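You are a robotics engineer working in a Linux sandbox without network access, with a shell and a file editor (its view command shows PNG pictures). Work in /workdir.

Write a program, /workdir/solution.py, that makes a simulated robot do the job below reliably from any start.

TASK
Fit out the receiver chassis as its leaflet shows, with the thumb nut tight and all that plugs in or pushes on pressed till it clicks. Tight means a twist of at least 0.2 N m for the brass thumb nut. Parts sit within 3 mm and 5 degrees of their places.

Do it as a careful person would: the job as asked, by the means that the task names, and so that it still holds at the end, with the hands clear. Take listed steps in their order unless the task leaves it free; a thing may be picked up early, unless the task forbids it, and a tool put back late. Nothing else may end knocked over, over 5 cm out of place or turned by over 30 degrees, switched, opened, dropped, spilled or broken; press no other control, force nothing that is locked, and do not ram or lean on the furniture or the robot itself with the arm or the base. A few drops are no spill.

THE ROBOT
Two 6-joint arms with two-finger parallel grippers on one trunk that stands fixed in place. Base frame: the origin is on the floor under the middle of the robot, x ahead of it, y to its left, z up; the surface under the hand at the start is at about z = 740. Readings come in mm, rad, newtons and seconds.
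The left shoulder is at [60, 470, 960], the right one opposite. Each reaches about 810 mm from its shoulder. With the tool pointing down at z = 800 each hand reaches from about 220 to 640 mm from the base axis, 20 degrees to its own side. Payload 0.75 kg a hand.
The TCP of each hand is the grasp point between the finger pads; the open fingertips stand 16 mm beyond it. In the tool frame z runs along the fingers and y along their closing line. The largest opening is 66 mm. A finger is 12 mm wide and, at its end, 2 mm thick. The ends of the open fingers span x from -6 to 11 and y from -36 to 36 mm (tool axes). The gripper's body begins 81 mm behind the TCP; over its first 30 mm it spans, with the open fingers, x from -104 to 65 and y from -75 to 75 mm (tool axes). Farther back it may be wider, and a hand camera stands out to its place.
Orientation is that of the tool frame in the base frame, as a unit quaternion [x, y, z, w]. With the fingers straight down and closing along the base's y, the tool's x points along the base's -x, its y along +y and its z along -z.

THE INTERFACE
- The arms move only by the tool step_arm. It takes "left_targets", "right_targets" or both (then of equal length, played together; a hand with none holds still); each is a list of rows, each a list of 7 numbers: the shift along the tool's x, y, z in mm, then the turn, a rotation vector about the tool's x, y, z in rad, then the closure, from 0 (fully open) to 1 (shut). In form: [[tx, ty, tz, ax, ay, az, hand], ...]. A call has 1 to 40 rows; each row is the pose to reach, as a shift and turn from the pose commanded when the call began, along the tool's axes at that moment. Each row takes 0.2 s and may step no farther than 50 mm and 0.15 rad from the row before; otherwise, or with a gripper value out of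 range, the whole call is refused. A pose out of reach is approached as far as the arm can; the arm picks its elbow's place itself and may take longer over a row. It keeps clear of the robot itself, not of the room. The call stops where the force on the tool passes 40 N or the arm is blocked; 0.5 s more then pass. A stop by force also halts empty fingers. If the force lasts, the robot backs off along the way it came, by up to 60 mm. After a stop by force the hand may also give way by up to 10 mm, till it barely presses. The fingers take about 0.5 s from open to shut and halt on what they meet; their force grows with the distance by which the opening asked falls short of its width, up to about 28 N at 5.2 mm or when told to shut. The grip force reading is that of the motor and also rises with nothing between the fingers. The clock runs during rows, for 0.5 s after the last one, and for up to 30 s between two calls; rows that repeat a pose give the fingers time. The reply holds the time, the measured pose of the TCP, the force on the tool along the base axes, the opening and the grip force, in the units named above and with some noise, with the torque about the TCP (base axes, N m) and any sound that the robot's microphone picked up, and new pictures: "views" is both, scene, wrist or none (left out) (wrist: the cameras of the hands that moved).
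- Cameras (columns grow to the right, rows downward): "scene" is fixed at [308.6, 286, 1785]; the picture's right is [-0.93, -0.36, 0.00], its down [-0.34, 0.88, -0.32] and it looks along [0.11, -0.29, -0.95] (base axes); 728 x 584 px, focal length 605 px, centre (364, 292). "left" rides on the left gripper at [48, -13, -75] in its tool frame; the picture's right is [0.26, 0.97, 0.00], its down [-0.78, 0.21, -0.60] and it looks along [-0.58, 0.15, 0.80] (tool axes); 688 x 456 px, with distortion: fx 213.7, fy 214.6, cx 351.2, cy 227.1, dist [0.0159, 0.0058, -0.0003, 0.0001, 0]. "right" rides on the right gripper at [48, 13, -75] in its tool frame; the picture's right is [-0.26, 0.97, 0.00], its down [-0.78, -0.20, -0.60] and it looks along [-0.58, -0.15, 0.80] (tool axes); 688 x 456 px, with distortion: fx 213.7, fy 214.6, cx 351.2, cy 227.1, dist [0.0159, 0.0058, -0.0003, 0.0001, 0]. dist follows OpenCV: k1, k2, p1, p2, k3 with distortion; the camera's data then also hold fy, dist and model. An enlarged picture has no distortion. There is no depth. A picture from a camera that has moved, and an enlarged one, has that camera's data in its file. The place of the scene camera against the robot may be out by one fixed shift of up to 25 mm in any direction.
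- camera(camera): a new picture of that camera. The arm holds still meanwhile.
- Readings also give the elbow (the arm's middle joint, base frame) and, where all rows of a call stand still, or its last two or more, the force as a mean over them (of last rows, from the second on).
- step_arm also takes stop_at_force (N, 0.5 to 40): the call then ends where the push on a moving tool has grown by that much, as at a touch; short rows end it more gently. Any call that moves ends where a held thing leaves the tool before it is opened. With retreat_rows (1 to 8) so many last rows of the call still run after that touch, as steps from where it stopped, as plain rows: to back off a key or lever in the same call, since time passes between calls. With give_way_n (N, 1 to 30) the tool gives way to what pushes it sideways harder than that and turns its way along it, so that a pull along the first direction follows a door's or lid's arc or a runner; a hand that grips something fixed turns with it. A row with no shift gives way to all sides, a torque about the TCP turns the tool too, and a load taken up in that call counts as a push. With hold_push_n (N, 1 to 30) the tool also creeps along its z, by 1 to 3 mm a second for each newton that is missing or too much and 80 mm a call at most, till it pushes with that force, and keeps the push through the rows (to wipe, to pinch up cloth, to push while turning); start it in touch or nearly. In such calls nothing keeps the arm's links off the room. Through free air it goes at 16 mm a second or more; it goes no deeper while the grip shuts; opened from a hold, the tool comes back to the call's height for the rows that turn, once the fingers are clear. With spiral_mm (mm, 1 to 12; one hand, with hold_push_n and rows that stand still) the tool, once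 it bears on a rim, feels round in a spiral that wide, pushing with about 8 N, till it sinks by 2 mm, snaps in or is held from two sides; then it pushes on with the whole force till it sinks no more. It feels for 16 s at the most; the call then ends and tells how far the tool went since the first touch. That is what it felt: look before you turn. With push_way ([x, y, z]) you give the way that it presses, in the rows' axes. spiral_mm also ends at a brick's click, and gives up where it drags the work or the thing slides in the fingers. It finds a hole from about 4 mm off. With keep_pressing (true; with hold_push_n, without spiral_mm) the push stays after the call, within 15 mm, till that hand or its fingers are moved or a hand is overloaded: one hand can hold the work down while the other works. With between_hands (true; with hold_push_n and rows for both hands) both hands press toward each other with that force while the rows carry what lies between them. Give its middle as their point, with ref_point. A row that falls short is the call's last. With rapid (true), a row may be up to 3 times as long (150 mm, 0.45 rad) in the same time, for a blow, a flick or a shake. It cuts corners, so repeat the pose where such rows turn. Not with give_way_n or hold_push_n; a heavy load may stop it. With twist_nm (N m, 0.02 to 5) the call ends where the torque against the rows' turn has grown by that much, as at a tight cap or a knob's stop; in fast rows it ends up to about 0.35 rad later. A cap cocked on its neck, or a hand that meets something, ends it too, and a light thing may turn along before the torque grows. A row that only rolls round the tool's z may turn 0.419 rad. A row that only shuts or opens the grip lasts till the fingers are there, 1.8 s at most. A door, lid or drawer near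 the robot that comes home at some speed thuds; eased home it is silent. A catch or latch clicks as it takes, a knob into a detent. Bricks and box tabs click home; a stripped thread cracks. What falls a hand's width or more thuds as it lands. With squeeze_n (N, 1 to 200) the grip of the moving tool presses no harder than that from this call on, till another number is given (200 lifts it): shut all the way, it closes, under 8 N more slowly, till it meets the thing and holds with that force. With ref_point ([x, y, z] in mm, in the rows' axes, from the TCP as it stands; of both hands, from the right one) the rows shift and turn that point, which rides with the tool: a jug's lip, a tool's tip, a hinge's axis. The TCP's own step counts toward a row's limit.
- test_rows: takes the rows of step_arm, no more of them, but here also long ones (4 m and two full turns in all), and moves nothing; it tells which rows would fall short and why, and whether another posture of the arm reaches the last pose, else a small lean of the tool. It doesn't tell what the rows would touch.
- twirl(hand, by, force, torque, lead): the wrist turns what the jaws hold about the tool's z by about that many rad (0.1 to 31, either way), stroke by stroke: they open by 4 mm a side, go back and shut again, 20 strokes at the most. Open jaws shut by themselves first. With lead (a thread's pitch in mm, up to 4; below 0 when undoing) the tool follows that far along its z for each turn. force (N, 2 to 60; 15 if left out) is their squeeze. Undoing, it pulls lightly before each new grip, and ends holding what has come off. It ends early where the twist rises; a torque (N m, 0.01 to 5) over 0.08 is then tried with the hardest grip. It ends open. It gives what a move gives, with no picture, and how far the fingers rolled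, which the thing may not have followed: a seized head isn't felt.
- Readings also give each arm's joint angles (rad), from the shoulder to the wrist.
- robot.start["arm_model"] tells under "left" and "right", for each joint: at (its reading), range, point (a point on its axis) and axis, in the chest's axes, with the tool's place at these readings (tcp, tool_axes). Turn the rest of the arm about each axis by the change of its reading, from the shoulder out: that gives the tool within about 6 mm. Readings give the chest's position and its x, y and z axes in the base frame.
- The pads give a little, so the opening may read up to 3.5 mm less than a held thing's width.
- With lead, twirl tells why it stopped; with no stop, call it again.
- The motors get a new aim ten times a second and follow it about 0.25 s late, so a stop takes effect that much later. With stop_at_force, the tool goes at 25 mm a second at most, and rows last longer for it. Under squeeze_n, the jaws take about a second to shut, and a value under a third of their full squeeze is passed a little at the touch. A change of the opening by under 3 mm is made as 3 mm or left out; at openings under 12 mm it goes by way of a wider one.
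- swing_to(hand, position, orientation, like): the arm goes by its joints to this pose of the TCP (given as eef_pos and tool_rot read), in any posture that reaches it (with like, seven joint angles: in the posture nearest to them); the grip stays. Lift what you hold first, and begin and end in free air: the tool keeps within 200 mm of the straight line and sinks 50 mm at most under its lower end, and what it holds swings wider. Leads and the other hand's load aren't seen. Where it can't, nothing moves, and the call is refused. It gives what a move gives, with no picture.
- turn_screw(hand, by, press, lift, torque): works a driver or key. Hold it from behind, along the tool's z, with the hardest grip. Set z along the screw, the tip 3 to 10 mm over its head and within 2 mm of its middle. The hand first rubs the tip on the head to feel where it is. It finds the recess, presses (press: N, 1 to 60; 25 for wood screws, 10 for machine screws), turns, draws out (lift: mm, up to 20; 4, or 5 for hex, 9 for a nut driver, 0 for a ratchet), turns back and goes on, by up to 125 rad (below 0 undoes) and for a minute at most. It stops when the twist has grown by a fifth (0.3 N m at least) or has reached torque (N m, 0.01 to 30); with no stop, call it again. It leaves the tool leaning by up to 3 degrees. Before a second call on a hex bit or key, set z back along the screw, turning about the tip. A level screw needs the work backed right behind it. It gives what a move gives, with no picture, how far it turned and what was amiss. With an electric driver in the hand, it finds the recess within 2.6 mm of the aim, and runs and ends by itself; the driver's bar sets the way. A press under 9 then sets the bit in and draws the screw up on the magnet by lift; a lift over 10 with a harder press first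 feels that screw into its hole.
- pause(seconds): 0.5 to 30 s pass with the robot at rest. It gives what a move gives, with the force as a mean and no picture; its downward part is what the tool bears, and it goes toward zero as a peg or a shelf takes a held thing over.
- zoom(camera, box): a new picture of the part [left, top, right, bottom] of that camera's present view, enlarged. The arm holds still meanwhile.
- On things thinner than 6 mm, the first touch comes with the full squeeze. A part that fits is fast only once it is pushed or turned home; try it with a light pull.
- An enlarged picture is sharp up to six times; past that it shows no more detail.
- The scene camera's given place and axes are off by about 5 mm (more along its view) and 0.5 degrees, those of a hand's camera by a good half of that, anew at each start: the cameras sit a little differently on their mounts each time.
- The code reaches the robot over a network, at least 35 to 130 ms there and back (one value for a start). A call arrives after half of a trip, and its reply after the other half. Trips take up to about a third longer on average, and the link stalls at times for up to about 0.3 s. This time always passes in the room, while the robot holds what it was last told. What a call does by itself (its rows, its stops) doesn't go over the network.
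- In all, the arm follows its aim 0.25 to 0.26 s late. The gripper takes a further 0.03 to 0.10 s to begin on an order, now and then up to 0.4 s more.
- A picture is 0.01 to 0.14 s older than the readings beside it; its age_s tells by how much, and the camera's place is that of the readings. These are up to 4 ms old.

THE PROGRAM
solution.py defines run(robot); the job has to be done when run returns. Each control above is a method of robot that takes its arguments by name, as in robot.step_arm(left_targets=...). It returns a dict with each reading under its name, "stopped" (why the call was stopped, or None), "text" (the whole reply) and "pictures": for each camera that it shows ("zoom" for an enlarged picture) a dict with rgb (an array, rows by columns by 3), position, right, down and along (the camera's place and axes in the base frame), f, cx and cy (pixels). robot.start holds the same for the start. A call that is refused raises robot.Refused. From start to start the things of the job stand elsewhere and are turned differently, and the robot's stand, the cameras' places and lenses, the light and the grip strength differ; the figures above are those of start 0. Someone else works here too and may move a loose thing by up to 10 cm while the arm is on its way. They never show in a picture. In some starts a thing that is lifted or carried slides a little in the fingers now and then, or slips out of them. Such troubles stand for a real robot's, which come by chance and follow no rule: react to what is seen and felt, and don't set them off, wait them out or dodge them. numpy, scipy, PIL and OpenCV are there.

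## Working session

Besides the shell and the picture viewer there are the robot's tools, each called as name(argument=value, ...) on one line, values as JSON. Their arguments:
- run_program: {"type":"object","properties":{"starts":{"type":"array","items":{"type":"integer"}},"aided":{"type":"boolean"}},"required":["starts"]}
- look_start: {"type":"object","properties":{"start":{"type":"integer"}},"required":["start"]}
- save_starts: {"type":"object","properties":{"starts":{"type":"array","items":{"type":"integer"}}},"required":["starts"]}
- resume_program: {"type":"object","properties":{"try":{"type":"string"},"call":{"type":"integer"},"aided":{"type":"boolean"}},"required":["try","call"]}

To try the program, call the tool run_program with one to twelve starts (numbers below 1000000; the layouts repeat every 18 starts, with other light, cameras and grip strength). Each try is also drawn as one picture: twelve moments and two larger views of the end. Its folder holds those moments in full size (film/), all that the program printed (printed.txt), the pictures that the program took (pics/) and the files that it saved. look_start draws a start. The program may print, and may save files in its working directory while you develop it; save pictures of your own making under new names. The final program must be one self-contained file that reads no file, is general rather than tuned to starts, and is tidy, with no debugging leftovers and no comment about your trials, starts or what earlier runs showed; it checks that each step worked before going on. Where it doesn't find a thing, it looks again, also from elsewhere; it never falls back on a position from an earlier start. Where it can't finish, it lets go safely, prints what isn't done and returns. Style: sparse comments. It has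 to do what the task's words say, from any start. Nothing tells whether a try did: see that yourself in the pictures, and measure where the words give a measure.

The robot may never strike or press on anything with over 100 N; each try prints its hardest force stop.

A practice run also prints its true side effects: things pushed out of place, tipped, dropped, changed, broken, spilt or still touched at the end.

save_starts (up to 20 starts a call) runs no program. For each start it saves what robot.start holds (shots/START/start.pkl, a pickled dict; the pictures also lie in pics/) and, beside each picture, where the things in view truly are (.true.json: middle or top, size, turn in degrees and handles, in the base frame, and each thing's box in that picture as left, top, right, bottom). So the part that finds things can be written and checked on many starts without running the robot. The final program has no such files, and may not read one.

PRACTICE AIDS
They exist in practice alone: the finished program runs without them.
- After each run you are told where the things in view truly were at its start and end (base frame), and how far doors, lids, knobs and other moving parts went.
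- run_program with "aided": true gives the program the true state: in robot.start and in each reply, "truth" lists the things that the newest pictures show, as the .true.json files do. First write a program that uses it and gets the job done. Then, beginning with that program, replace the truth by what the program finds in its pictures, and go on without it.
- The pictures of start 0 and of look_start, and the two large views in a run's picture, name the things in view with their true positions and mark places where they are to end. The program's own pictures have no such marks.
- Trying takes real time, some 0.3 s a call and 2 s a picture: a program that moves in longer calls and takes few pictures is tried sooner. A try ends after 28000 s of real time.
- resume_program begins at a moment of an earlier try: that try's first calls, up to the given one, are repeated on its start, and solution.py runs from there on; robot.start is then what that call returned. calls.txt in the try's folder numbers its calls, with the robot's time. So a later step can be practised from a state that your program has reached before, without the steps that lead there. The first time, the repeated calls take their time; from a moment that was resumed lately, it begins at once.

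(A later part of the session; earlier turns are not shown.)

```bash
cd /workdir && cat src/d_fit.py src/e_find.py
```

```text
# ---------------------------------------------------------------- fitting shapes to pictures

class View:
    """A picture with its lens. Camera axes are right, down and along."""

    def __init__(self, picture):
        self.rgb = cv2.GaussianBlur(np.asarray(picture["rgb"], np.float32), (0, 0), 0.7)
        self.f = np.array([picture["f"], picture.get("fy") or picture["f"]], float)
        self.centre = np.array([picture["cx"], picture["cy"]], float) - 0.5
        self.dist = np.zeros(5) if picture.get("dist") is None else np.asarray(picture["dist"], float)
        self.size = np.array(self.rgb.shape[1::-1])
        u, _, v = np.linalg.svd(np.column_stack([picture["right"], picture["down"], picture["along"]]))
        self.given = pose(picture["position"], u @ v)

    def pixels(self, points):
        xy = points[..., :2] / np.maximum(points[..., 2:], 1e-3)
        x, y = xy[..., 0], xy[..., 1]
        k1, k2, p1, p2, k3 = self.dist
        r2 = np.minimum(x * x + y * y, 5.0)
        bent = xy * (1 + r2 * (k1 + r2 * (k2 + r2 * k3)))[..., None]
        bent += np.stack([2 * p1 * x * y + p2 * (r2 + 2 * x * x), p1 * (r2 + 2 * y * y) + 2 * p2 * x * y], -1)
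        return bent * self.f + self.centre

    def rays(self, pixels):
        ray = np.concatenate([(pixels - self.centre) / self.f, np.ones(pixels.shape[:-1] + (1,))], -1)
        for _ in range(8 if self.dist.any() else 0):
            ray[..., :2] += 0.8 * (pixels - self.pixels(ray)) / self.f
        return unit(ray)

    def slopes(self, points):
        """How the pixels change with the points: (n, 2, 3)."""
        return np.stack([self.pixels(points + d) - self.pixels(points - d) for d in 0.05 * np.eye(3)], -1) / 0.1

    def shows(self, points, margin=3):
        pixels = self.pixels(points)
        return (points[..., 2] > 15) & ((pixels > margin) & (pixels < self.size - 1 - margin)).all(-1)

    def sample(self, pixels):
        grid = pixels.reshape(len(pixels), -1, 2).astype(np.float32)
        values = cv2.remap(self.rgb, grid, None, cv2.INTER_LINEAR, borderMode=cv2.BORDER_REPLICATE)
        return values.reshape(pixels.shape[:-1] + (3,))


class Outline:
    """The edges of the chosen bodies that a view should show, with the change of colour across each."""

    def __init__(self, view, camera, bodies, chosen, spacing=5.0):
        eye, to_camera = camera[:3, 3], inverse(camera)
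        parts = [[np.zeros((0, 3))], [np.zeros((0, 3))], [np.zeros(0)], [np.zeros(0, int)]]
        for number in chosen:
            body = bodies[number]
            if not isinstance(body.shape, Round):
                continue
            middle = apply(to_camera @ body.place, body.shape.middle)
            span = body.shape.reach / max(middle[2], 1) * view.f[0] * 2
            if middle[2] < -body.shape.reach or (middle[2] > body.shape.reach and not view.shows(middle, -span)):
                continue
            local, tangent, place = body.shape.edges(apply(inverse(body.place), eye), spacing * norm(middle) / view.f[0])
            for store, values in zip(parts, (local, tangent @ body.place[:3, :3].T, place, np.full(len(local), number))):
                store.append(values)
        local, tangent, place, owner = (np.concatenate(p) for p in parts)
        self.view, self.local, self.profile, self.owner = view, local, place, owner
        points = apply(to_camera, self.world(bodies))
        keep = np.flatnonzero(view.shows(points))
        points, slopes = points[keep], view.slopes(points[keep])
        way = unit(np.einsum("nij,nj->ni", slopes, tangent[keep] @ camera[:3, :3]))
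        normal = np.c_[-way[:, 1], way[:, 0]]
        across = np.einsum("nij,nj->ni", np.linalg.pinv(slopes), normal)

        def look(index, offset):
            both = np.vstack([points[index] + offset * across[index], points[index] - offset * across[index]])
            return [v.reshape(2, len(index), *v.shape[1:]) for v in cast(eye, unit(both) @ camera[:3, :3].T, bodies)]

        seen = np.arange(len(keep))
        seen = seen[look(seen, 0.1)[0].max(0) > np.linalg.norm(points, axis=1) - 0.3]
        depth, colour, hit = look(seen, 1.3)
        step = colour[0] - colour[1]
        strong = np.linalg.norm(step, axis=1) > 28
        distance = np.linalg.norm(points[seen], axis=1)
        brink = (hit[0] != hit[1]) & (hit == owner[keep[seen]]).any(0)
        good = (strong | brink) & (depth.min(0) > distance - 8)
        self.step = np.where(strong[:, None], unit(step), 0)[good]
        self.normal = normal[seen[good]]
        keep = keep[seen[good]]
        self.local, self.profile, self.owner = local[keep], place[keep], owner[keep]

    def world(self, bodies):
        places = np.array([body.place for body in bodies])[self.owner]
        return np.einsum("nij,nj->ni", places[:, :3, :3], self.local) + places[:, :3, 3]

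    def strength(self, pixels, offsets):
        """How much the picture looks like each edge, at these offsets along its normal."""
        along = np.c_[self.normal[:, 1], -self.normal[:, 0]][:, None]
        grid = pixels[:, None] + offsets[None, :, None] * self.normal[:, None]
        half = 0.8 * self.normal[:, None]
        change = sum(self.view.sample(grid + k * along + half) - self.view.sample(grid + k * along - half)
                     for k in (-1.5, 0, 1.5)) / 3
        size = np.linalg.norm(change, axis=-1)
        match = np.einsum("nsc,nc->ns", change, self.step)
        return np.where(self.step.any(1)[:, None], 1.6 * match - 0.6 * size, 0.7 * size)

    def measure(self, pixels, reach):
        """Offset to the likeliest edge within reach, and the trust in it."""
        pitch = max(0.5, reach / 16)
        offsets = np.arange(-reach - pitch, reach + 1.5 * pitch, pitch)
        s = self.strength(pixels, offsets)
        peak = (s[:, 1:-1] >= s[:, :-2]) & (s[:, 1:-1] > s[:, 2:]) & (s[:, 1:-1] > 3)
        worth = np.where(peak, s[:, 1:-1] / (np.abs(s[:, 1:-1]) + 12), 0)
        best = (worth * np.exp(-1.0 * (offsets[1:-1] / reach) ** 2)).argmax(1)
        rows = np.arange(len(s))
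        a, b, c = s[rows, best], s[rows, best + 1], s[rows, best + 2]
        fine = np.clip(0.5 * (a - c) / np.minimum(a - 2 * b + c, -1e-6), -0.5, 0.5)
        return offsets[best + 1] + fine * pitch, worth[rows, best]


def lean_axes(body):
    """The twists that a body's five freedoms stand for: three shifts and two leans."""
    B = np.zeros((6, 5))
    B[:3, :3], B[3:, 3:] = body.place[:3, :3], body.place[:3, :2]
    return B


class Fit:
    """Moves the camera and the bodies in doubt till their edges lie on those of the views."""

    def __init__(self, views, camera, spread, bodies, chosen, reaches, start=None, carried=None):
        self.camera, self.bodies = camera, bodies
        loose = [n for n in chosen if bodies[n].doubt is not None]
        slot = {n: slice(6 + 5 * i, 11 + 5 * i) for i, n in enumerate(loose)}
        first = {n: bodies[n].place for n in loose}
        bases = {n: lean_axes(bodies[n]) for n in loose}
        prior = block_diag(np.linalg.inv(spread), *[np.diag(np.asarray(bodies[n].doubt, float) ** -2) for n in loose])
        state = np.zeros(len(prior))
        if start is not None:
            state[:6] = gap(start, camera)

        def place():
            self.camera = nudged(camera, state[:6])
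            for n in loose:
                moved = nudged(first[n], bases[n] @ state[slot[n]])
                bodies[n].place = self.camera @ inverse(camera) @ moved if n == carried else moved

        place()
        for reach in reaches:
            outlines = [Outline(view, self.camera, bodies, chosen) for view in views]
            for _ in range(2):
                rows = [self.rows(o, reach, slot, bases, len(state), carried) for o in outlines]
                J, miss, trust, owner = (np.concatenate(r) for r in zip(*rows))
                share = 1 / (1 + np.bincount(owner, trust, len(bodies)) / 25)[owner]
                step = np.zeros(len(state))
                for _ in range(5):
                    weight = trust * share / (1 + ((miss - J @ step) / max(reach / 3, 0.7)) ** 2) ** 2 / max(reach / 4, 0.6) ** 2
                    self.information = J.T @ (J * weight[:, None]) + prior
                    step = np.linalg.solve(self.information, J.T @ (weight * miss) - prior @ state)
                state += step
                place()
        agree = np.minimum(trust / 0.5, 1) * np.exp(-0.5 * ((miss - J @ step) / 0.9) ** 2)
        self.count = np.bincount(owner, minlength=len(bodies))
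        self.support = np.bincount(owner, agree, len(bodies)) / np.maximum(self.count, 1)
        self.overall = agree.mean() if len(agree) else 0.0
        covariance = np.linalg.inv(self.information)
        self.spread = covariance[:6, :6]
        self.body_spread = {n: np.sqrt(np.diag(covariance)[slot[n]]) for n in loose}

    def rows(self, outline, reach, slot, bases, size, carried):
        J = np.zeros((len(outline.owner), size))
        if not len(J):
            return J, np.zeros(0), np.zeros(0), outline.owner
        world = outline.world(self.bodies)
        points = apply(inverse(self.camera), world)
        miss, trust = outline.measure(outline.view.pixels(points), reach)
        pull = np.einsum("ni,nij->nj", outline.normal, outline.view.slopes(points)) @ self.camera[:3, :3].T
        J[:, :6] = -np.c_[pull, np.cross(world - self.camera[:3, 3], pull)] * (outline.owner != carried)[:, None]
        for n in slot:
            own = outline.owner == n
            J[own, slot[n]] = np.c_[pull[own], np.cross(world[own] - self.bodies[n].foot, pull[own])] @ bases[n]
        return J, miss, trust, outline.owner


def spreads(shift, turn_by):
    return np.diag(np.r_[np.broadcast_to(shift, 3), np.broadcast_to(turn_by, 3)] ** 2.0)


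FIXED = spreads(1e-3, 1e-6)


def standing(doubt):
    return np.array([doubt, doubt, 1e-2, 1e-4, 1e-4])


# ---------------------------------------------------------------- searching a picture

def tints(rgb):
    """Brightness and hue, scaled so that a distance of one is a plain difference."""
    log = np.log(np.asarray(rgb, np.float32) + 14)
    chroma = np.stack([log[..., 0] - log[..., 1], (log[..., 0] + log[..., 1]) / 2 - log[..., 2]], -1)
    chroma /= 0.13 + 0.22 * np.linalg.norm(chroma, axis=-1, keepdims=True)
    return np.concatenate([log.mean(-1, keepdims=True) / 0.42, chroma], -1).astype(np.float32)


def alike(a, b):
    d = a - b
    return np.exp(-0.5 * np.einsum("...c,...c->...", d, d))


def ridge_maps(rgb):
    """For eight directions, how near each pixel is to an edge that faces that way."""
    log = cv2.GaussianBlur(np.log(rgb + 14).astype(np.float32), (0, 0), 0.8)
    dx, dy = cv2.Sobel(log, -1, 1, 0, scale=0.125), cv2.Sobel(log, -1, 0, 1, scale=0.125)
    xx, yy, xy = (dx * dx).sum(-1), (dy * dy).sum(-1), (dx * dy).sum(-1)
    size, angle = np.sqrt(xx + yy), 0.5 * np.arctan2(2 * xy, xx - yy)
    strength = size ** 2 / (size ** 2 + 0.035 ** 2)
    maps = [strength * np.clip(np.cos(2 * (angle - k * np.pi / 8)) * 3 - 2, 0, 1) for k in range(8)]
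    return np.vstack([cv2.GaussianBlur(cv2.dilate(m.astype(np.float32), np.ones((3, 3))), (0, 0), 1.0) for m in maps])


class Search:
    """Scores places for a set of bodies by the colours that they would show there."""

    def __init__(self, view, camera, table_points):
        self.view, self.camera = view, camera
        points = apply(inverse(camera), table_points)
        table = np.median(view.sample(view.pixels(points[view.shows(points)])[None]), axis=(0, 1))
        self.tints = tints(cv2.GaussianBlur(view.rgb, (0, 0), 1.0) * (128 / table))
        self.table = tints(GREY)
        self.ridges = ridge_maps(view.rgb * (128 / table))

    def pattern(self, bodies, pitch, most):
        """Points on and round the bodies, the tint of each, and which of them lie on the bodies."""
        eye, main = self.camera[:3, 3], bodies[0]
        middle = apply(main.place, main.shape.middle)
        way = unit(middle - eye)
        right = unit(np.cross(way, [1.0, 0.1, 0.2]))
        steps = np.arange(-main.shape.reach - 8, main.shape.reach + 8, pitch)
        plane = (middle + steps[:, None, None] * right + steps[None, :, None] * np.cross(way, right)).reshape(-1, 3)
        rays = unit(plane - eye)
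        depth, colour, owner = cast(eye, rays, bodies)
        inside = (owner >= 0).reshape(len(steps), -1).astype(np.uint8)
        away = cv2.distanceTransform(1 - inside, cv2.DIST_L2, 3).ravel() * pitch
        _, band = np.unique(np.round(colour / 12), axis=0, return_inverse=True)
        groups = [np.flatnonzero((band.ravel() == b) & (owner >= 0)) for b in np.unique(band)]
        groups = [g[np.linspace(0, len(g) - 1, min(most, (len(g) + 1) // 2)).astype(int)] for g in groups if len(g)]
        ring = np.flatnonzero((away > 3) & (away < 6.5))
        picks = np.concatenate(groups + [ring[np.linspace(0, len(ring) - 1, 18).astype(int)]])
        points = np.where(owner[:, None] >= 0, eye + rays * depth[:, None], plane)
        return points[picks], tints(colour[picks]), owner[picks] >= 0

    def scores(self, pattern, shifts):
        points, wanted, inside = pattern
        local = apply(inverse(self.camera), points)[None] + (shifts @ self.camera[:3, :3])[:, None]
        pixels = self.view.pixels(local.astype(np.float32)).astype(np.float32)
        seen = cv2.remap(self.tints, pixels, None, cv2.INTER_LINEAR, borderValue=tuple(map(float, self.table)))
        own, table = alike(seen, wanted), alike(seen, self.table)
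        distinct = 1 - alike(wanted[inside], self.table)
        gain = ((own - table)[:, inside] @ distinct) / (distinct @ distinct)
        return gain * (0.5 + 0.5 * own[:, inside].mean(1)) * (0.6 + 0.4 * table[:, ~inside].mean(1))

    def edge_scores(self, body, shifts, most):
        outline = Outline(self.view, self.camera, [body], [0])
        if len(outline.owner) < 8:
            return np.zeros(len(shifts))
        picks = np.linspace(0, len(outline.owner) - 1, min(most, len(outline.owner))).astype(int)
        local = apply(inverse(self.camera), outline.world([body])[picks])[None] + (shifts @ self.camera[:3, :3])[:, None]
        pixels = np.clip(self.view.pixels(local), 0, self.view.size - 1).round().astype(int)
        way = np.round(np.arctan2(outline.normal[picks, 1], outline.normal[picks, 0]) * 8 / np.pi).astype(int) % 8
        return self.ridges[pixels[..., 1] + way * self.view.size[1], pixels[..., 0]].mean(1)

    def chassis(self):
        best = (-np.inf, None)
        middle = np.array([550.0, 0, TABLE + DECK])
        place = pose(middle)
        for span, pitch, angles in (((150, 260), 6, np.arange(-30, 31, 3)), ((7, 7), 1.5, np.arange(-2.5, 2.6, 0.5))):
            shifts = grid((-span[0], span[0]), (-span[1], span[1]), pitch)
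            points, wanted, inside = self.pattern(chassis_bodies(place), 3, 10)
            best = (-np.inf, None)
            for angle in np.radians(angles):
                turned = nudged(place, np.r_[0, 0, 0, angle * UP])
                score = self.scores((apply(turned @ inverse(place), points), wanted, inside), shifts)
                if score.max() > best[0]:
                    best = (score.max(), nudged(turned, np.r_[shifts[score.argmax()], 0, 0, 0]))
            place = best[1]
        return place

    def candidates(self, kind, places, count):
        """The best places on the table for a standing part, with their scores."""
        score = np.zeros(len(places))
        cells = np.floor(places[:, :2] / 110) @ [1, 1000]
        for cell in np.unique(cells):
            own = np.flatnonzero(cells == cell)
            middle = places[own].mean(0)
            body, shifts = Body(kind, SHAPES[kind], pose(middle)), places[own] - middle
            score[own] = self.scores(self.pattern([body], 2.0, 7), shifts) + self.edge_scores(body, shifts, 50)
        found = []
        for _ in range(count):
            best = score.argmax()
            if score[best] <= 0.02:
                break
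            body, shifts = Body(kind, SHAPES[kind], pose(places[best])), grid((-4, 4), (-4, 4), 0.8)
            colour = self.scores(self.pattern([body], 1.5, 20), shifts)
            fine = (colour + self.edge_scores(body, shifts, 200)).argmax()
            found.append((colour[fine], places[best] + shifts[fine]))
            score[np.linalg.norm(places - places[best], axis=1) < 14] = 0
        return found


def grid(x, y, pitch, z=0.0):
    X, Y = np.meshgrid(np.arange(x[0], x[1] + 0.01, pitch), np.arange(y[0], y[1] + 0.01, pitch))
    return np.c_[X.ravel(), Y.ravel(), np.full(X.size, z)]


def table_places(chassis, pitch):
    """Where a loose part may stand: round the chassis, not under it."""
    local = grid((-290, 290), (-420, 440), pitch, -DECK)
    return apply(chassis, local[(np.abs(local[:, 0]) > 105) | (np.abs(local[:, 1]) > 168)])


def find_parts(search, wanted, known, places):
    """The wanted kinds of part among the places, as bodies; known are the bodies already accounted for."""
    offers = []
    for kind in sorted(set(wanted)):
        for colour, foot in search.candidates(kind, places, 4 + 2 * wanted.count(kind)):
            body = Body(kind, SHAPES[kind], pose(foot), standing(3))
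            fit = Fit([search.view], search.camera, FIXED, known + [body], [len(known)], (5, 2.5))
            offers.append((fit.support[-1] * min(1, fit.count[-1] / 40) + 0.6 * colour, fit.support[-1], colour, body))
    found, wanted = [], list(wanted)
    for worth, edges, colour, body in sorted(offers, key=lambda offer: -offer[0]):
        taken = [b for b in known + found if b.kind in SHAPES]
        if body.kind in wanted and all(norm(b.foot - body.foot) > 22 for b in taken):
            body.worth = (worth, edges, colour)
            found.append(body)
            wanted.remove(body.kind)
    return found, offers
```

```bash
cd /workdir && cat dev/base.py dev/tl.py dev/mfit.py dev/e2.py dev/t_scene.py dev/build.sh dev/t_all.sh
```

```text
import numpy as np, cv2, pickle, time
from scipy.spatial.transform import Rotation as Rot
def aim(az, tilt):
    a, t = np.radians([az, tilt])
    z = np.array([np.sin(t)*np.cos(a), np.sin(t)*np.sin(a), -np.cos(t)])
    y = np.array([-np.sin(a), np.cos(a), 0])
    return np.column_stack([np.cross(y, z), y, z])
LOG=[]
class Arm:
    def __init__(s, robot, side):
        s.robot, s.side = robot, side
        s.take(robot.start); s.cp, s.cR = s.p.copy(), s.R.copy(); s.g=0
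    def take(s, r):
        s.r=r; s.p=np.array(r[s.side+'_eef_pos']); s.R=Rot.from_quat(r[s.side+'_tool_rot']).as_matrix()
    def go(s, p, R, g=None, step=30, rstep=.1, hold=0, **kw):
        if g is not None: s.g=g
        d=s.cR.T@(np.array(p,float)-s.cp); w=Rot.from_matrix(s.cR.T@R).as_rotvec()
        n=int(max(1,np.ceil(np.linalg.norm(d)/step),np.ceil(np.linalg.norm(w)/rstep)))
        rows=[[*map(float,d*k/n),*map(float,w*k/n),s.g] for k in range(1,n+1)]
        rows+=[rows[-1]]*hold
        t=time.time()
        r=s.robot.step_arm(**{s.side+'_targets':rows},**kw)
        s.cp,s.cR=np.array(p,float),R; s.take(r)
        LOG.append(dict(side=s.side,cp=s.cp,cR=s.cR,r=r,wall=time.time()-t))
        return r
    def err(s):
        return np.round(s.p-s.cp,1), np.round(np.degrees(Rot.from_matrix(s.R@s.cR.T).as_rotvec()),1)
def dump():
    pickle.dump(LOG,open('log.pkl','wb'))
import numpy as np, cv2, json, glob, pickle, os
from PIL import Image
def loadpic(f):
    d=json.load(open(f[:-4]+'.json')); d={k:(np.array(v) if isinstance(v,list) else v) for k,v in d.items()}
    d['rgb']=np.array(Image.open(f).convert('RGB')); return d
def axes(d):
    R=np.array([d['right'],d['down'],d['along']],float).T
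    u,_,v=np.linalg.svd(R); return u@v
def mosaic(run,k=6):
    s=loadpic(sorted(glob.glob(run+'/pics/*_scene.png'))[-1])
    H,W=s['rgb'].shape[:2]
    M=cv2.resize(s['rgb'],(W*k,H*k),interpolation=cv2.INTER_CUBIC)
    f=s['f']*k;cx=s['cx']*k;cy=s['cy']*k
    for fn in sorted(glob.glob(run+'/pics/*_zoom.png')):
        z=loadpic(fn); a=f/z['f']
        # pixel centre convention: index+0.5
        A=np.array([[a,0,cx-a*z['cx']+.5*a-.5],[0,a,cy-a*z['cy']+.5*a-.5]])
        cv2.warpAffine(z['rgb'],A,(W*k,H*k),dst=M,flags=cv2.INTER_NEAREST if abs(a-1)<2e-3 else cv2.INTER_LINEAR,borderMode=cv2.BORDER_TRANSPARENT)
    return dict(rgb=M,f=f,cx=cx,cy=cy,position=s['position'],R=axes(s))
def proj(c,P):
    d=(np.asarray(P,float)-c['position'])@c['R']
    return np.stack([c['cx']+c['f']*d[...,0]/d[...,2]-.5,c['cy']+c['f']*d[...,1]/d[...,2]-.5],-1)
def back(c,uv,z):
    uv=np.asarray(uv,float)
    d=np.stack([(uv[...,0]+.5-c['cx'])/c['f'],(uv[...,1]+.5-c['cy'])/c['f'],np.ones(uv.shape[:-1])],-1)@c['R'].T
    return c['position']+d*((z-c['position'][2])/d[...,2])[...,None]
def facing(c,p,w,h,res):
    p=np.array(p,float); a=p-c['position'];a/=np.linalg.norm(a)
    r=np.cross(a,[0,0,1.]);r/=np.linalg.norm(r);dn=np.cross(a,r)
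    u,v=np.meshgrid((np.arange(int(w/res))-w/res/2)*res,(np.arange(int(h/res))-h/res/2)*res)
    m=proj(c,p+u[...,None]*r+v[...,None]*dn).astype(np.float32)
    return cv2.remap(c['rgb'],m[...,0],m[...,1],cv2.INTER_CUBIC)
def ortho(c,x0,x1,y0,y1,z,res):
    Y,X=np.meshgrid(np.arange(y1,y0,-res),np.arange(x1,x0,-res))
    m=proj(c,np.stack([X,Y,np.full_like(X,z)],-1)).astype(np.float32)
    return cv2.remap(c['rgb'],m[...,0],m[...,1],cv2.INTER_LINEAR)
def truth(n):
    T={}
    for f in glob.glob(f'/workdir/shots/{n}/pics/*.true.json'):
        for t in json.load(open(f))['things']: T[(t['name'],tuple(t['centre']))]=t
    return list(T.values())
def save(im,f='/workdir/pics/m.png',gain=1):
    Image.fromarray(np.clip(im.astype(float)*gain,0,255).astype(np.uint8)).save(f)
# dev: bundle fit of chassis model over scene mosaics
import sys; sys.path.insert(0,'/workdir/dev')
from tl import *
from sol import *
def mview(c,scale=1):
    R=c['R']; return View(dict(rgb=c['rgb'],f=c['f'],cx=c['cx'],cy=c['cy'],position=c['position'],right=R[:,0],down=R[:,1],along=R[:,2]))
def draw(view,camera,bodies,chosen=None,sc=1,gain=1.3,spacing=5,meas=None):
    o=Outline(view,camera,bodies,range(len(bodies)) if chosen is None else chosen,spacing)
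    im=np.clip(view.rgb*gain,0,255).astype(np.uint8)
    if sc!=1: im=cv2.resize(im,None,fx=sc,fy=sc,interpolation=cv2.INTER_CUBIC)
    px=view.pixels(apply(inverse(camera),o.world(bodies)))
    for p,s in zip((px+.5)*sc-.5,o.step): cv2.circle(im,(int(p[0]*16),int(p[1]*16)),12,(0,255,255) if s.any() else (255,0,255),-1,cv2.LINE_AA,4)
    return im,px
def camfit(view,camera,bodies,chosen,reaches):
    for reach in reaches:
        o=Outline(view,camera,bodies,chosen)
        for it in range(3):
            X=o.world(bodies); P=apply(inverse(camera),X); px=view.pixels(P)
            r,w=o.measure(px,reach)
            g=np.einsum('ni,nij->nj',o.normal,view.slopes(P))@camera[:3,:3].T
            J=-np.c_[g,np.cross(X-camera[:3,3],g)]
            d=np.zeros(6)
            for k in range(5):
                W=w/(1+((r-J@d)/(reach/3))**2)**2
                d=np.linalg.solve(J.T@(J*W[:,None])+1e-6*np.eye(6),J.T@(W*r))
            camera=nudged(camera,d)
    return camera,o,r-J@d,w,g
def run(robot):
    L,Rt=Arm(robot,'left'),Arm(robot,'right')
    for A,sg in ((L,1),(Rt,-1)):
        A.go([280,sg*480,1080],aim(0,0))
        A.go([130,sg*720,1060],aim(sg*75,0))
    s=robot.camera(camera='scene')['pictures']['scene']
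    def px(p):
        d=np.array(p)-s['position']; return s['cx']+s['f']*(d@s['right'])/(d@s['along']), s['cy']+s['f']*(d@s['down'])/(d@s['along'])
    H,W=s['rgb'].shape[:2]
    need=set()
    tw,th=W/6,H/6
    for x in np.linspace(290,780,20):
        for y in np.linspace(-430,400,30):
            for z in (740,840):
                u,v=px([x,y,z])
                if 0<=u<W and 0<=v<H: need.add((int(u/tw),int(v/th)))
    M=np.zeros((H*6,W*6,3),np.uint8)
    for i,j in sorted(need):
        z=robot.zoom(camera='scene',box=[i*tw,j*th,(i+1)*tw,(j+1)*th])['pictures']['zoom']
        LOG.append(dict(zoom={k:v for k,v in z.items() if k!='rgb'},box=[i*tw,j*th,(i+1)*tw,(j+1)*th]))
    print(len(need))
    dump()
import sys; sys.path.insert(0,'/workdir/dev')
from mfit import *
import time
NAMES={'ring transformer':'transformer','clamping plate':'plate','brass thumb nut':'nut','small black knob':'black knob','brown tuning knob':'brown knob','cream voltage plug':'voltage plug','red coil':'red coil','yellow coil':'yellow coil','green coil':'green coil','copper coil can':'copper can','big blue capacitor':'capacitor','short clear tube':'short tube','silver screening can':'screen'}
def survey(n,k=3):
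    c=mosaic(glob.glob(f'/workdir/runs/00[567]_start{n}')[0])
    if k!=6: c=dict(c,rgb=cv2.resize(c['rgb'],None,fx=k/6,fy=k/6,interpolation=cv2.INTER_AREA),f=c['f']*k/6,cx=c['cx']*k/6,cy=c['cy']*k/6)
    return mview(c)
def rigid(A,B):
    a,b=A.mean(0),B.mean(0); u,_,v=np.linalg.svd((B-b).T@(A-a)); return (A-a)@(u@v).T+b
if __name__=='__main__':
  for n in map(int,sys.argv[1:]):
    v=survey(n); t=time.time()
    S=Search(v,v.given,grid((300,700),(-300,400),10,TABLE))
    ch=S.chassis(); B=chassis_bodies(ch)
    fit=Fit([v],v.given,spreads(25,.009),B,range(len(B)),(10,5,2.5))
    S.camera=fit.camera; t1=time.time()
    found,offers=find_parts(S,[k for st in STEPS for k,_ in st],B,table_places(ch,3))
    T=truth(n); A=[];Bt=[]
    for t_ in T:
        c=[b for b in found if b.kind==NAMES[t_['name']]]
        b=min(c,key=lambda b:norm(b.foot[:2]-t_['centre'][:2])) if c else None
        if b is None or norm(b.foot[:2]-t_['centre'][:2])>40: print('  MISS',t_['name'],t_['centre'],b and b.foot.round())
        else: A.append(b.foot[:2]);Bt.append(t_['centre'][:2])
    e=np.linalg.norm(rigid(np.array(A),np.array(Bt))-Bt,axis=1)
    low=sorted(found,key=lambda b:b.worth[0])[:2]
    fl=[o for o in offers if all(norm(o[3].foot-b.foot)>8 or b.kind!=o[3].kind for b in found)]; fl=sorted(fl,key=lambda o:-o[0])[:2]
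    print(n,ch[:2,3].round(),np.degrees(turn_of(ch[:3,:3])[2]).round(1),'ov %.2f'%fit.overall,len(found),'err %.1f %.1f'%(e.mean(),e.max()),'t %.1f %.1f'%(t1-t,time.time()-t1),[(b.kind,*np.round(b.worth[1:],2).tolist()) for b in low],'false',[(o[3].kind,*np.round(o[1:3],2).tolist()) for o in fl])
    pickle.dump((fit.camera,ch,[(b.kind,b.foot) for b in found]),open(f'/workdir/dev/scene{n}.pkl','wb'))
def aligned(n):
    cam,ch,F=pickle.load(open(f'/workdir/dev/scene{n}.pkl','rb')); T=truth(n); A=[];Bt=[]
    for t in T:
        k=NAMES[t['name']]
        if k in('plate','screen','short tube','nut'): continue
        A.append(min([f for kk,f in F if kk==k],key=lambda f:norm(f[:2]-t['centre'][:2]))[:2]);Bt.append(t['centre'][:2])
    A=np.array(A);Bt=np.array(Bt);a,b=A.mean(0),Bt.mean(0); u,_,v=np.linalg.svd((A-a).T@(Bt-b)); R=u@v
    return cam,ch,[(NAMES[t['name']],np.r_[R@(np.array(t['centre'][:2])-b)+a,740]) for t in T]+[(k,f) for k,f in F if k in('red tube','yellow tube')]
cd /workdir; cat src/*.py > dev/sol.py
cd /workdir; sh dev/build.sh; export OMP_NUM_THREADS=1 OPENBLAS_NUM_THREADS=1; (python3 dev/t_scene.py 0 1 2 3 4 5 6 7 8 > /tmp/o1 2>&1 & python3 dev/t_scene.py 9 10 11 12 13 14 15 16 17 > /tmp/o2 2>&1; wait); cat /tmp/o1 /tmp/o2
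```

View /workdir/pics/leaf.png

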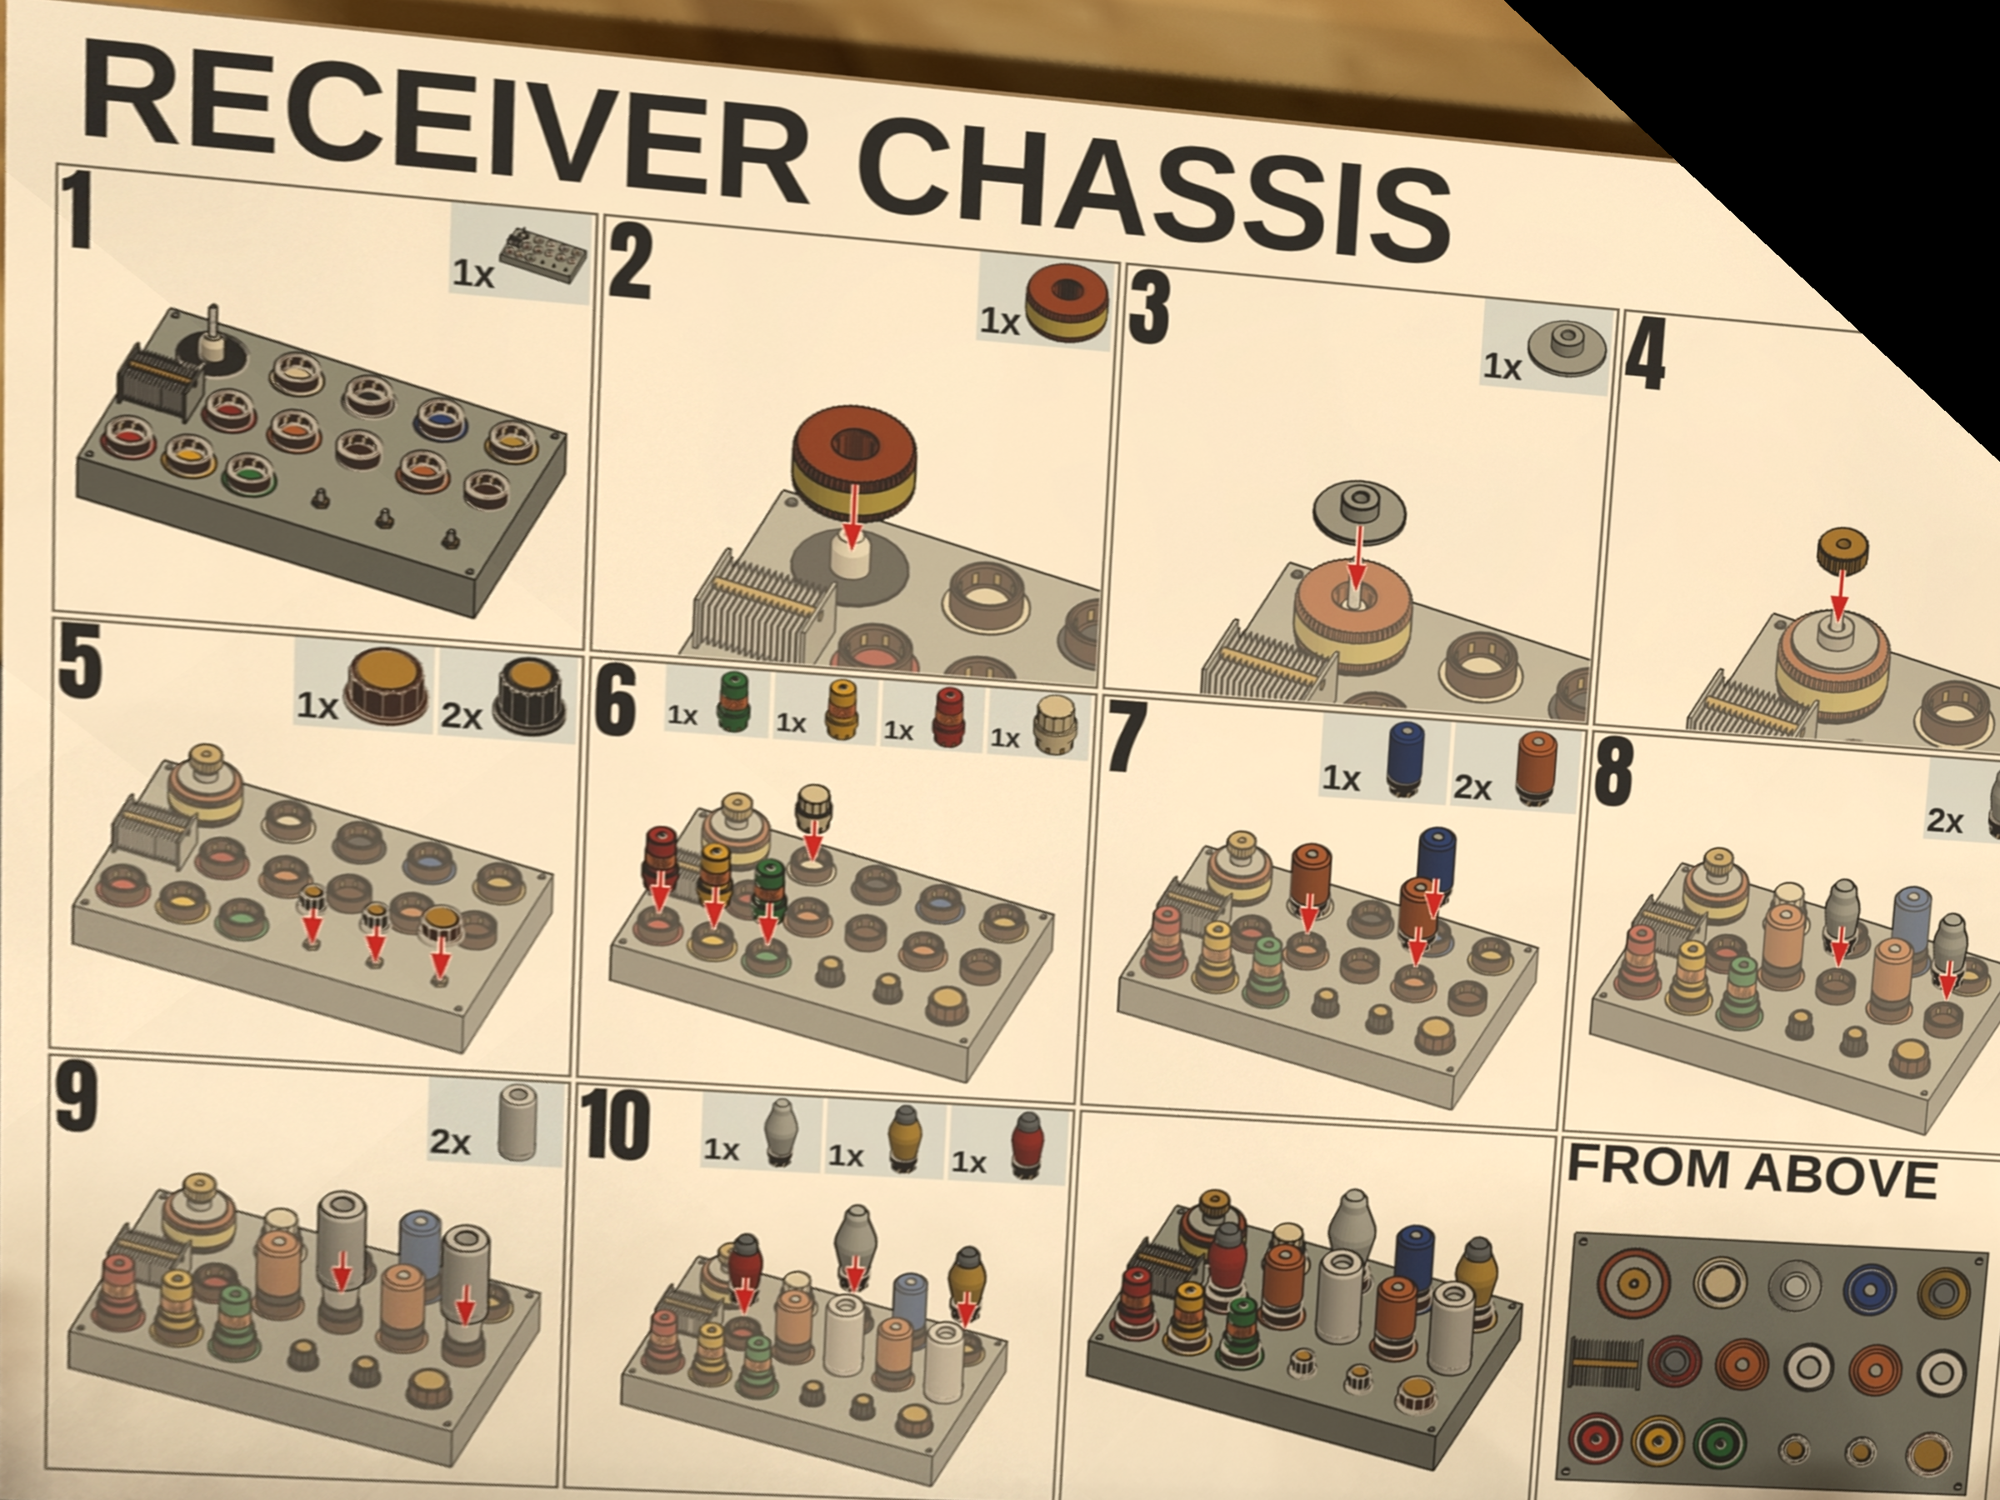

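View /workdir/start0/pics/000_scene.png

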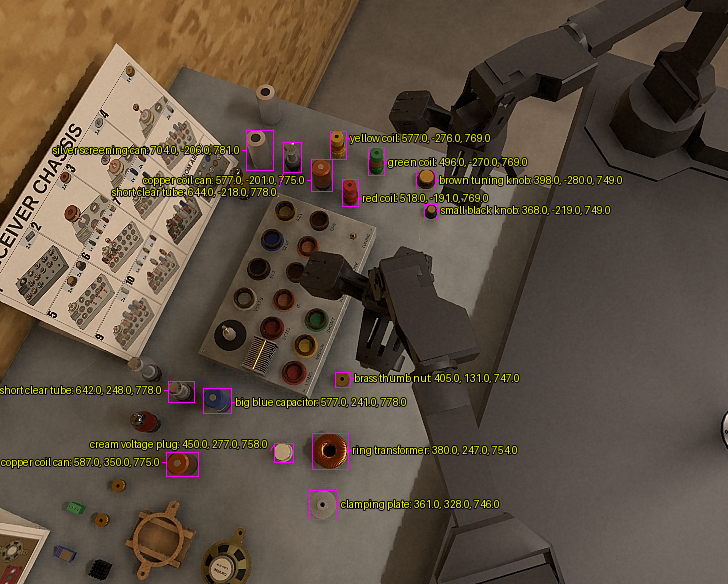

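```bash
cd /workdir && ls runs/004_start0 runs/004_start0/pics runs/004_start0/film && cat runs/004_start0/pics/010_left.json && cat dev/e1.py && cat dev/mont.py && python3 -c "
import pickle
s=pickle.load(open('shots/0/start.pkl','rb'))
print(s.keys()); print(s['arm_model']); print(s['text']); print({k:(v if k!='rgb' else v.shape) for k,v in s['pictures']['left'].items()})
"
```

```text
runs/004_start0:
calls.txt
film
film.png
log.pkl
pics
printed.txt
solution.py

runs/004_start0/film:
00_0s.png
01_8s.png
02_12s.png
03_15s.png
04_16s.png
05_18s.png
06_21s.png
07_23s.png
08_28s.png
09_39s.png
10_44s.png
11_46s.png

runs/004_start0/pics:
000_left.json
000_left.png
000_right.json
000_right.png
000_scene.json
000_scene.png
002_scene.json
002_scene.png
003_zoom.json
003_zoom.png
004_zoom.json
004_zoom.png
005_zoom.json
005_zoom.png
006_zoom.json
006_zoom.png
007_zoom.json
007_zoom.png
008_zoom.json
008_zoom.png
009_left.json
009_left.png
009_scene.json
009_scene.png
010_left.json
010_left.png
010_scene.json
010_scene.png
011_left.json
011_left.png
011_scene.json
011_scene.png
012_left.json
012_left.png
012_scene.json
012_scene.png
013_left.json
013_left.png
013_scene.json
013_scene.png
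014_left.json
014_left.png
014_scene.json
014_scene.png
015_left.json
015_left.png
015_scene.json
015_scene.png
{"position": [440.0, 135.8, 961.2], "right": [0.4335, 0.8959, -0.0967], "down": [0.5383, -0.1713, 0.8251], "along": [0.7228, -0.4097, -0.5565], "f": 213.7, "cx": 351.2, "cy": 227.1, "fy": 214.6, "dist": [0.0159, 0.0058, -0.0003, 0.0001, 0], "model": "radial", "age_s": 0.024}def run(robot):
    import os
    print(os.getcwd(), os.path.exists('/workdir/dev'), os.cpu_count())
    L,Rt=Arm(robot,'left'),Arm(robot,'right')
    t0=time.time()
    L.go([250,600,1050],aim(30,0)); print(L.r['text'])
    Rt.go([250,-600,1050],aim(-30,0),views='scene')
    print(L.err(),Rt.err(),time.time()-t0)
    s=Rt.r['pictures']['scene']
    def px(p):
        d=np.array(p)-s['position']; return s['cx']+s['f']*(d@s['right'])/(d@s['along']), s['cy']+s['f']*(d@s['down'])/(d@s['along'])
    for x in (490,600):
        for y in (-90,10,110):
            u,v=px([x,y,780]); r=robot.zoom(camera='scene',box=[u-60,v-48,u+60,v+48]); LOG.append(dict(r=r,side=None))
    print(time.time()-t0)
    for p,az,t in (([450,150,950],-40,0),([500,100,900],-40,20),([560,60,900],-40,30),([600,20,880],-40,45),([560,60,900],-10,35),([560,60,900],-70,35),([480,60,880],-45,10)):
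        L.go(p,aim(az,t),views='both'); print(L.err(),L.r['left_ft_force'],L.r['left_moment'],L.r['left_joint angles'],round(time.time()-t0,1),L.r['t'])
    for k in range(6):
        L.go(L.cp+[1,0,0],L.cR); print(L.err(),L.r['left_ft_force'])
    for k in range(8):
        L.go(L.cp+[-2,0,0],L.cR); print(L.err(),L.r['left_ft_force'])
    for k in range(8):
        L.go(L.cp+[0,0,2],L.cR); print(L.err(),L.r['left_ft_force'])
    for k in range(8):
        L.go(L.cp+[0,2,0],L.cR); print(L.err(),L.r['left_ft_force'])
    print(robot.test_rows(left_targets=[[-200,0,0,0,0,0,0]])['text'])
    print(time.time()-t0)
    dump()
import sys
from PIL import Image, ImageDraw
def mont(files,out,cols=3,scale=1.0,gain=1.0,label=True):
    ims=[Image.open(f).convert('RGB') if isinstance(f,str) else Image.fromarray(f) for f in files]
    w=int(max(i.width for i in ims)*scale);h=int(max(i.height for i in ims)*scale)
    W=Image.new('RGB',(w*cols,h*((len(ims)+cols-1)//cols)))
    for k,i in enumerate(ims):
        i=i.resize((int(i.width*scale),int(i.height*scale)),Image.LANCZOS)
        if gain!=1: i=i.point(lambda v:min(255,int(v*gain)))
        if label: ImageDraw.Draw(i).text((3,3),files[k].split('/')[-1] if isinstance(files[k],str) else str(k),fill=(0,255,255))
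        W.paste(i,(w*(k%cols),h*(k//cols)))
    W.save(out)
if __name__=='__main__':
    mont(sys.argv[4:],'/workdir/pics/m.png',int(sys.argv[1]),float(sys.argv[2]),float(sys.argv[3]))
dict_keys(['stopped', 'text', 't', 'left_eef_pos', 'left_tool_rot', 'left_ft_force', 'left_moment', 'left_opening', 'left_grasp_force', 'left_joint angles', 'left_elbow', 'right_eef_pos', 'right_tool_rot', 'right_ft_force', 'right_moment', 'right_opening', 'right_grasp_force', 'right_joint angles', 'right_elbow', 'chest position', 'chest axes', 'pictures', 'arm_model'])
{'left': {'at': [0.93462, 0.43127, 0.0, 1.15331, 0.00157, 1.58179, 0.92974], 'range': [[-3.05433, 3.05433], [-1.81514, 1.22173], [0.0, 0.0], [0.03491, 3.10669], [-3.05433, 3.05433], [-1.8326, 2.19911], [-3.05433, 3.05433]], 'point': [[60.0, 470.0, -48.1], [60.0, 470.0, 0.0], [60.0, 470.0, 0.0], [166.7, 325.6, 247.6], [285.5, 164.7, 244.8], [344.9, 84.3, 243.5], [343.2, 86.3, 138.7]], 'axis': [[0.0, 0.0, -1.0], [0.8043, 0.5942, 0.0], [0.0, 0.0, 0.0], [0.8043, 0.5942, 0.0], [-0.5941, 0.8043, 0.0139], [0.8043, 0.5942, -0.0015], [0.016, -0.0191, 0.9997]], 'slides': [False, False, False, False, False, False, False], 'tcp': [341.8, 88.1, 43.8], 'tool_axes': [[-0.9999, 0.0039, 0.0153], [0.0041, 0.9998, 0.0191], [-0.0152, 0.0191, -0.9997]]}, 'right': {'at': [0.8882, 0.20141, 0.0, 1.45997, 0.0007, 1.50325, 0.88314], 'range': [[-3.05433, 3.05433], [-1.81514, 1.22173], [0.0, 0.0], [0.03491, 3.10669], [-3.05433, 3.05433], [-1.8326, 2.19911], [-3.05433, 3.05433]], 'point': [[60.0, -470.0, -48.0], [60.0, -470.0, 0.0], [60.0, -470.0, 0.0], [134.7, -378.1, 282.0], [260.3, -223.6, 263.9], [323.1, -146.3, 254.8], [321.5, -148.2, 150.1]], 'axis': [[0.0, 0.0, 1.0], [-0.776, 0.6308, 0.0], [0.0, 0.0, 0.0], [-0.776, 0.6308, 0.0], [0.6282, 0.7728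, -0.0906], [-0.7759, 0.6308, 0.0006], [-0.0151, -0.0176, -0.9997]], 'slides': [False, False, False, False, False, False, False], 'tcp': [320.2, -149.8, 55.2], 'tool_axes': [[-0.9999, -0.0041, 0.0144], [-0.0044, 0.9998, -0.0176], [-0.0143, -0.0176, -0.9997]]}}
t: 0.0
left_eef_pos: [341.8, 88.1, 1003.7]
left_tool_rot: [0.002, 1.0, 0.01, -0.008]
left_ft_force: [0.5, 0.0, 0.1]
left_moment: [-0.01, -0.01, 0.02]
left_opening: 66.1
left_grasp_force: 0.0
left_joint angles: [0.934, 0.431, 0.0, 1.154, 0.002, 1.581, 0.93]
left_elbow: [166.9, 325.9, 1208.1]
right_eef_pos: [320.1, -149.8, 1015.0]
right_tool_rot: [-0.002, 1.0, -0.009, -0.007]
right_ft_force: [0.6, 0.0, -0.2]
right_moment: [0.02, -0.03, -0.05]
right_opening: 66.1
right_grasp_force: 0.2
right_joint angles: [0.888, 0.201, 0.0, 1.461, 0.0, 1.503, 0.883]
right_elbow: [135.1, -378.0, 1242.0]
chest position: [-0.2, 0.1, 960.1]
chest axes: [[1.0, 0.0, 0.0], [0.0, 1.0, 0.0], [0.0, 0.0, 1.0]]
{'position': array([ 295.1,   74.1, 1079.4]), 'right': array([-0.252 ,  0.9675,  0.0237]), 'down': array([0.7863, 0.1903, 0.5878]), 'along': array([ 0.5642,  0.1668, -0.8086]), 'f': 213.7, 'cx': 351.2, 'cy': 227.1, 'fy': 214.6, 'dist': array([ 0.0159,  0.0058, -0.0003,  0.0001,  0.    ]), 'model': 'radial', 'age_s': 0.022, 'rgb': (456, 688, 3)}
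```

```bash
cd /workdir && python3 dev/mont.py 2 1.3 1.5 runs/004_start0/pics/0{10,11,12,14}_left.png && cat runs/004_start0/printed.txt | head -90
```

```text
/workdir/runs/004_start0 True 2
t: 4.2
left_eef_pos: [247.7, 597.1, 1041.2]
left_tool_rot: [-0.261, 0.965, -0.015, -0.006]
left_ft_force: [-1.8, -2.0, -1.9]
left_moment: [0.0, 0.03, 0.04]
left_opening: 66.1
left_grasp_force: 0.1
left_joint angles: [-0.618, -0.422, 0.0, 2.051, 0.024, 1.536, -0.093]
left_elbow: [4.0, 430.2, 1258.1]
right_eef_pos: [319.9, -150.0, 1015.0]
right_tool_rot: [-0.002, 1.0, -0.01, -0.008]
right_ft_force: [-0.2, 0.0, -0.6]
right_moment: [0.04, -0.03, -0.02]
right_opening: 66.1
right_grasp_force: 0.1
right_joint angles: [0.888, 0.202, 0.0, 1.459, 0.0, 1.504, 0.883]
right_elbow: [135.1, -378.0, 1242.0]
left joints allow a turn about the tool's z of: [2.967, -3.142]
chest position: [-0.2, 0.1, 960.1]
chest axes: [[1.0, 0.0, 0.0], [0.0, 1.0, 0.0], [0.0, 0.0, 1.0]]
(array([-2.3, -2.9, -8.8]), array([-1.8,  0.2,  0.3])) (array([-2.7,  4.7, -8.3]), array([1.8, 0.4, 0.2])) 3.9660067558288574
6.97015118598938
(array([-2.1,  1.6,  2.3]), array([-0.1,  0.3,  0.7])) [-4.8, 3.9, -0.8] [-0.03, -0.05, 0.03] [0.686, 0.536, 0.0, 1.154, 0.005, 1.454, -0.002] 9.8 12.3
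(array([ 2.1, -0.2,  6.9]), array([-0.4,  0.2,  0.3])) [1.1, -0.1, 0.2] [0.06, 0.04, -0.08] [0.695, 0.6, 0.0, 1.239, 0.01, 0.951, -0.003] 11.2 13.7
(array([-4.8, -1.2,  0.2]), array([ 0.3,  0.9, -0.1])) [-6.4, 4.6, -0.6] [0.13, 0.07, 0.02] [0.689, 0.775, 0.0, 0.991, 0.014, 0.869, -0.016] 12.5 14.9
(array([-2.7,  4.3, -1. ]), array([0.2, 0.7, 0. ])) [-5.3, 4.8, 0.9] [0.03, 0.03, 0.0] [0.689, 0.887, 0.0, 0.96, 0.019, 0.524, -0.019] 14.1 16.1
(array([ -1.1,   4.5, -19. ]), array([1.1, 1.5, 0.2])) [1.7, -1.3, -2.6] [0.01, 0.03, -0.05] [0.784, 0.822, 0.0, 0.993, -0.433, 0.888, 0.808] 15.8 18.0
(array([-2.3, -2. ,  0. ]), array([ 0.1,  0.4, -0.1])) [-6.4, 4.5, -1.0] [0.01, -0.04, 0.07] [0.585, 0.805, 0.0, 0.97, 0.449, 0.911, -0.833] 18.0 20.8
(array([0.9, 1. , 1.7]), array([-0.3,  0.3, -0.1])) [-5.4, 6.8, -1.0] [-0.06, -0.03, -0.02] [0.768, 0.798, 0.0, 0.935, 0.01, 1.234, -0.023] 19.6 22.8
(array([0.3, 0.9, 1.6]), array([-0.2,  0.4, -0. ])) [-6.5, 6.9, -0.9]
(array([-0.7,  0.8,  1.7]), array([-0.2,  0.4, -0.1])) [-5.1, 4.4, -0.5]
(array([-1.6,  0.7,  1.6]), array([-0.2,  0.4, -0.1])) [-7.0, 6.1, -0.8]
(array([-1.5, -0.7,  1.4]), array([-0.2,  0.4, -0.1])) [-6.3, 5.5, -0.3]
(array([-2.4, -0.7,  1.5]), array([-0.2,  0.4, -0.1])) [-7.3, 6.3, -1.3]
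(array([-3. , -1.1,  0.9]), array([-0.1,  0.2, -0. ])) [-6.0, 6.1, -0.3]
(array([-1.2, -0.9,  0.8]), array([-0.1,  0.2, -0. ])) [-2.7, 2.9, 0.9]
(array([ 0.9, -0.9, -0.2]), array([-0.3,  0.2, -0. ])) [2.9, -3.2, 0.4]
(array([ 1.4,  0.5, -4.6]), array([ 0. ,  0.6, -0.1])) [4.7, -5.1, 0.3]
(array([ 2.5,  1.5, -7. ]), array([0.2, 0.7, 0. ])) [5.9, -6.0, 0.1]
(array([  2. ,   1.8, -10. ]), array([0.5, 1. , 0. ])) [6.6, -7.8, -0.3]
(array([  2.4,   2. , -10. ]), array([0.4, 0.9, 0. ])) [7.3, -6.4, -0.5]
(array([  1.9,   1.5, -10. ]), array([0.5, 1. , 0. ])) [6.9, -7.2, -1.0]
(array([ 2.1,  1.4, -9.7]), array([0.5, 1. , 0. ])) [7.6, -6.7, -0.9]
(array([  2. ,   1.5, -10.4]), array([0.4, 0.9, 0. ])) [6.1, -6.5, -0.2]
(array([  1.6,   1.8, -12.3]), array([0.5, 0.8, 0. ])) [4.5, -3.1, -1.4]
(array([  1.6,   1.6, -11. ]), array([0.4, 0.8, 0. ])) [6.1, -6.5, -0.6]
(array([  0.6,   2.6, -12.9]), array([0.6, 1. , 0. ])) [3.2, -4.1, -1.7]
(array([ -0.1,   3. , -13.7]), array([0.8, 1.1, 0.1])) [3.0, -0.9, -2.1]
(array([ -1. ,   3.9, -15.2]), array([1. , 1.4, 0.1])) [0.1, -1.0, -2.9]
(array([ -1.4,   4.2, -16.3]), array([1. , 1.5, 0.1])) [0.5, -0.1, -3.0]
(array([ -0.5,   3.3, -14.5]), array([0.9, 1.3, 0.1])) [-1.1, 0.9, -1.8]
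(array([  0.3,   0.5, -11.6]), array([0.6, 1.1, 0. ])) [5.5, -5.3, -0.7]
(array([ -0.3,  -1. , -10.6]), array([0.4, 0.9, 0. ])) [4.7, -5.9, -1.6]
(array([ -1.4,  -2. , -10.8]), array([0.5, 0.8, 0. ])) [6.0, -6.3, -0.1]
(array([ -2.3,  -2.6, -10.1]), array([ 0.5,  1. , -0.1])) [7.0, -6.4, -0.1]
(array([ -2.3,  -3.1, -10. ]), array([ 0.4,  0.9, -0.1])) [6.2, -7.7, 0.8]
(array([-1.9, -3.5, -9.6]), array([ 0.4,  0.9, -0.2])) [7.1, -7.4, -0.8]
(array([ -1.9,  -2.7, -10.2]), array([ 0.5,  0.7, -0.2])) [7.3, -6.4, -0.3]
(array([-2.4, -3.3, -9.6]), array([ 0.5,  0.7, -0.2])) [5.8, -6.0, -0.7]
left hand would fall short: row 1 (row 1: the arm is stretched; short by 147.0 mm and 0.0 rad; no clear posture reaches the last pose from here)
31.275614976882935
```

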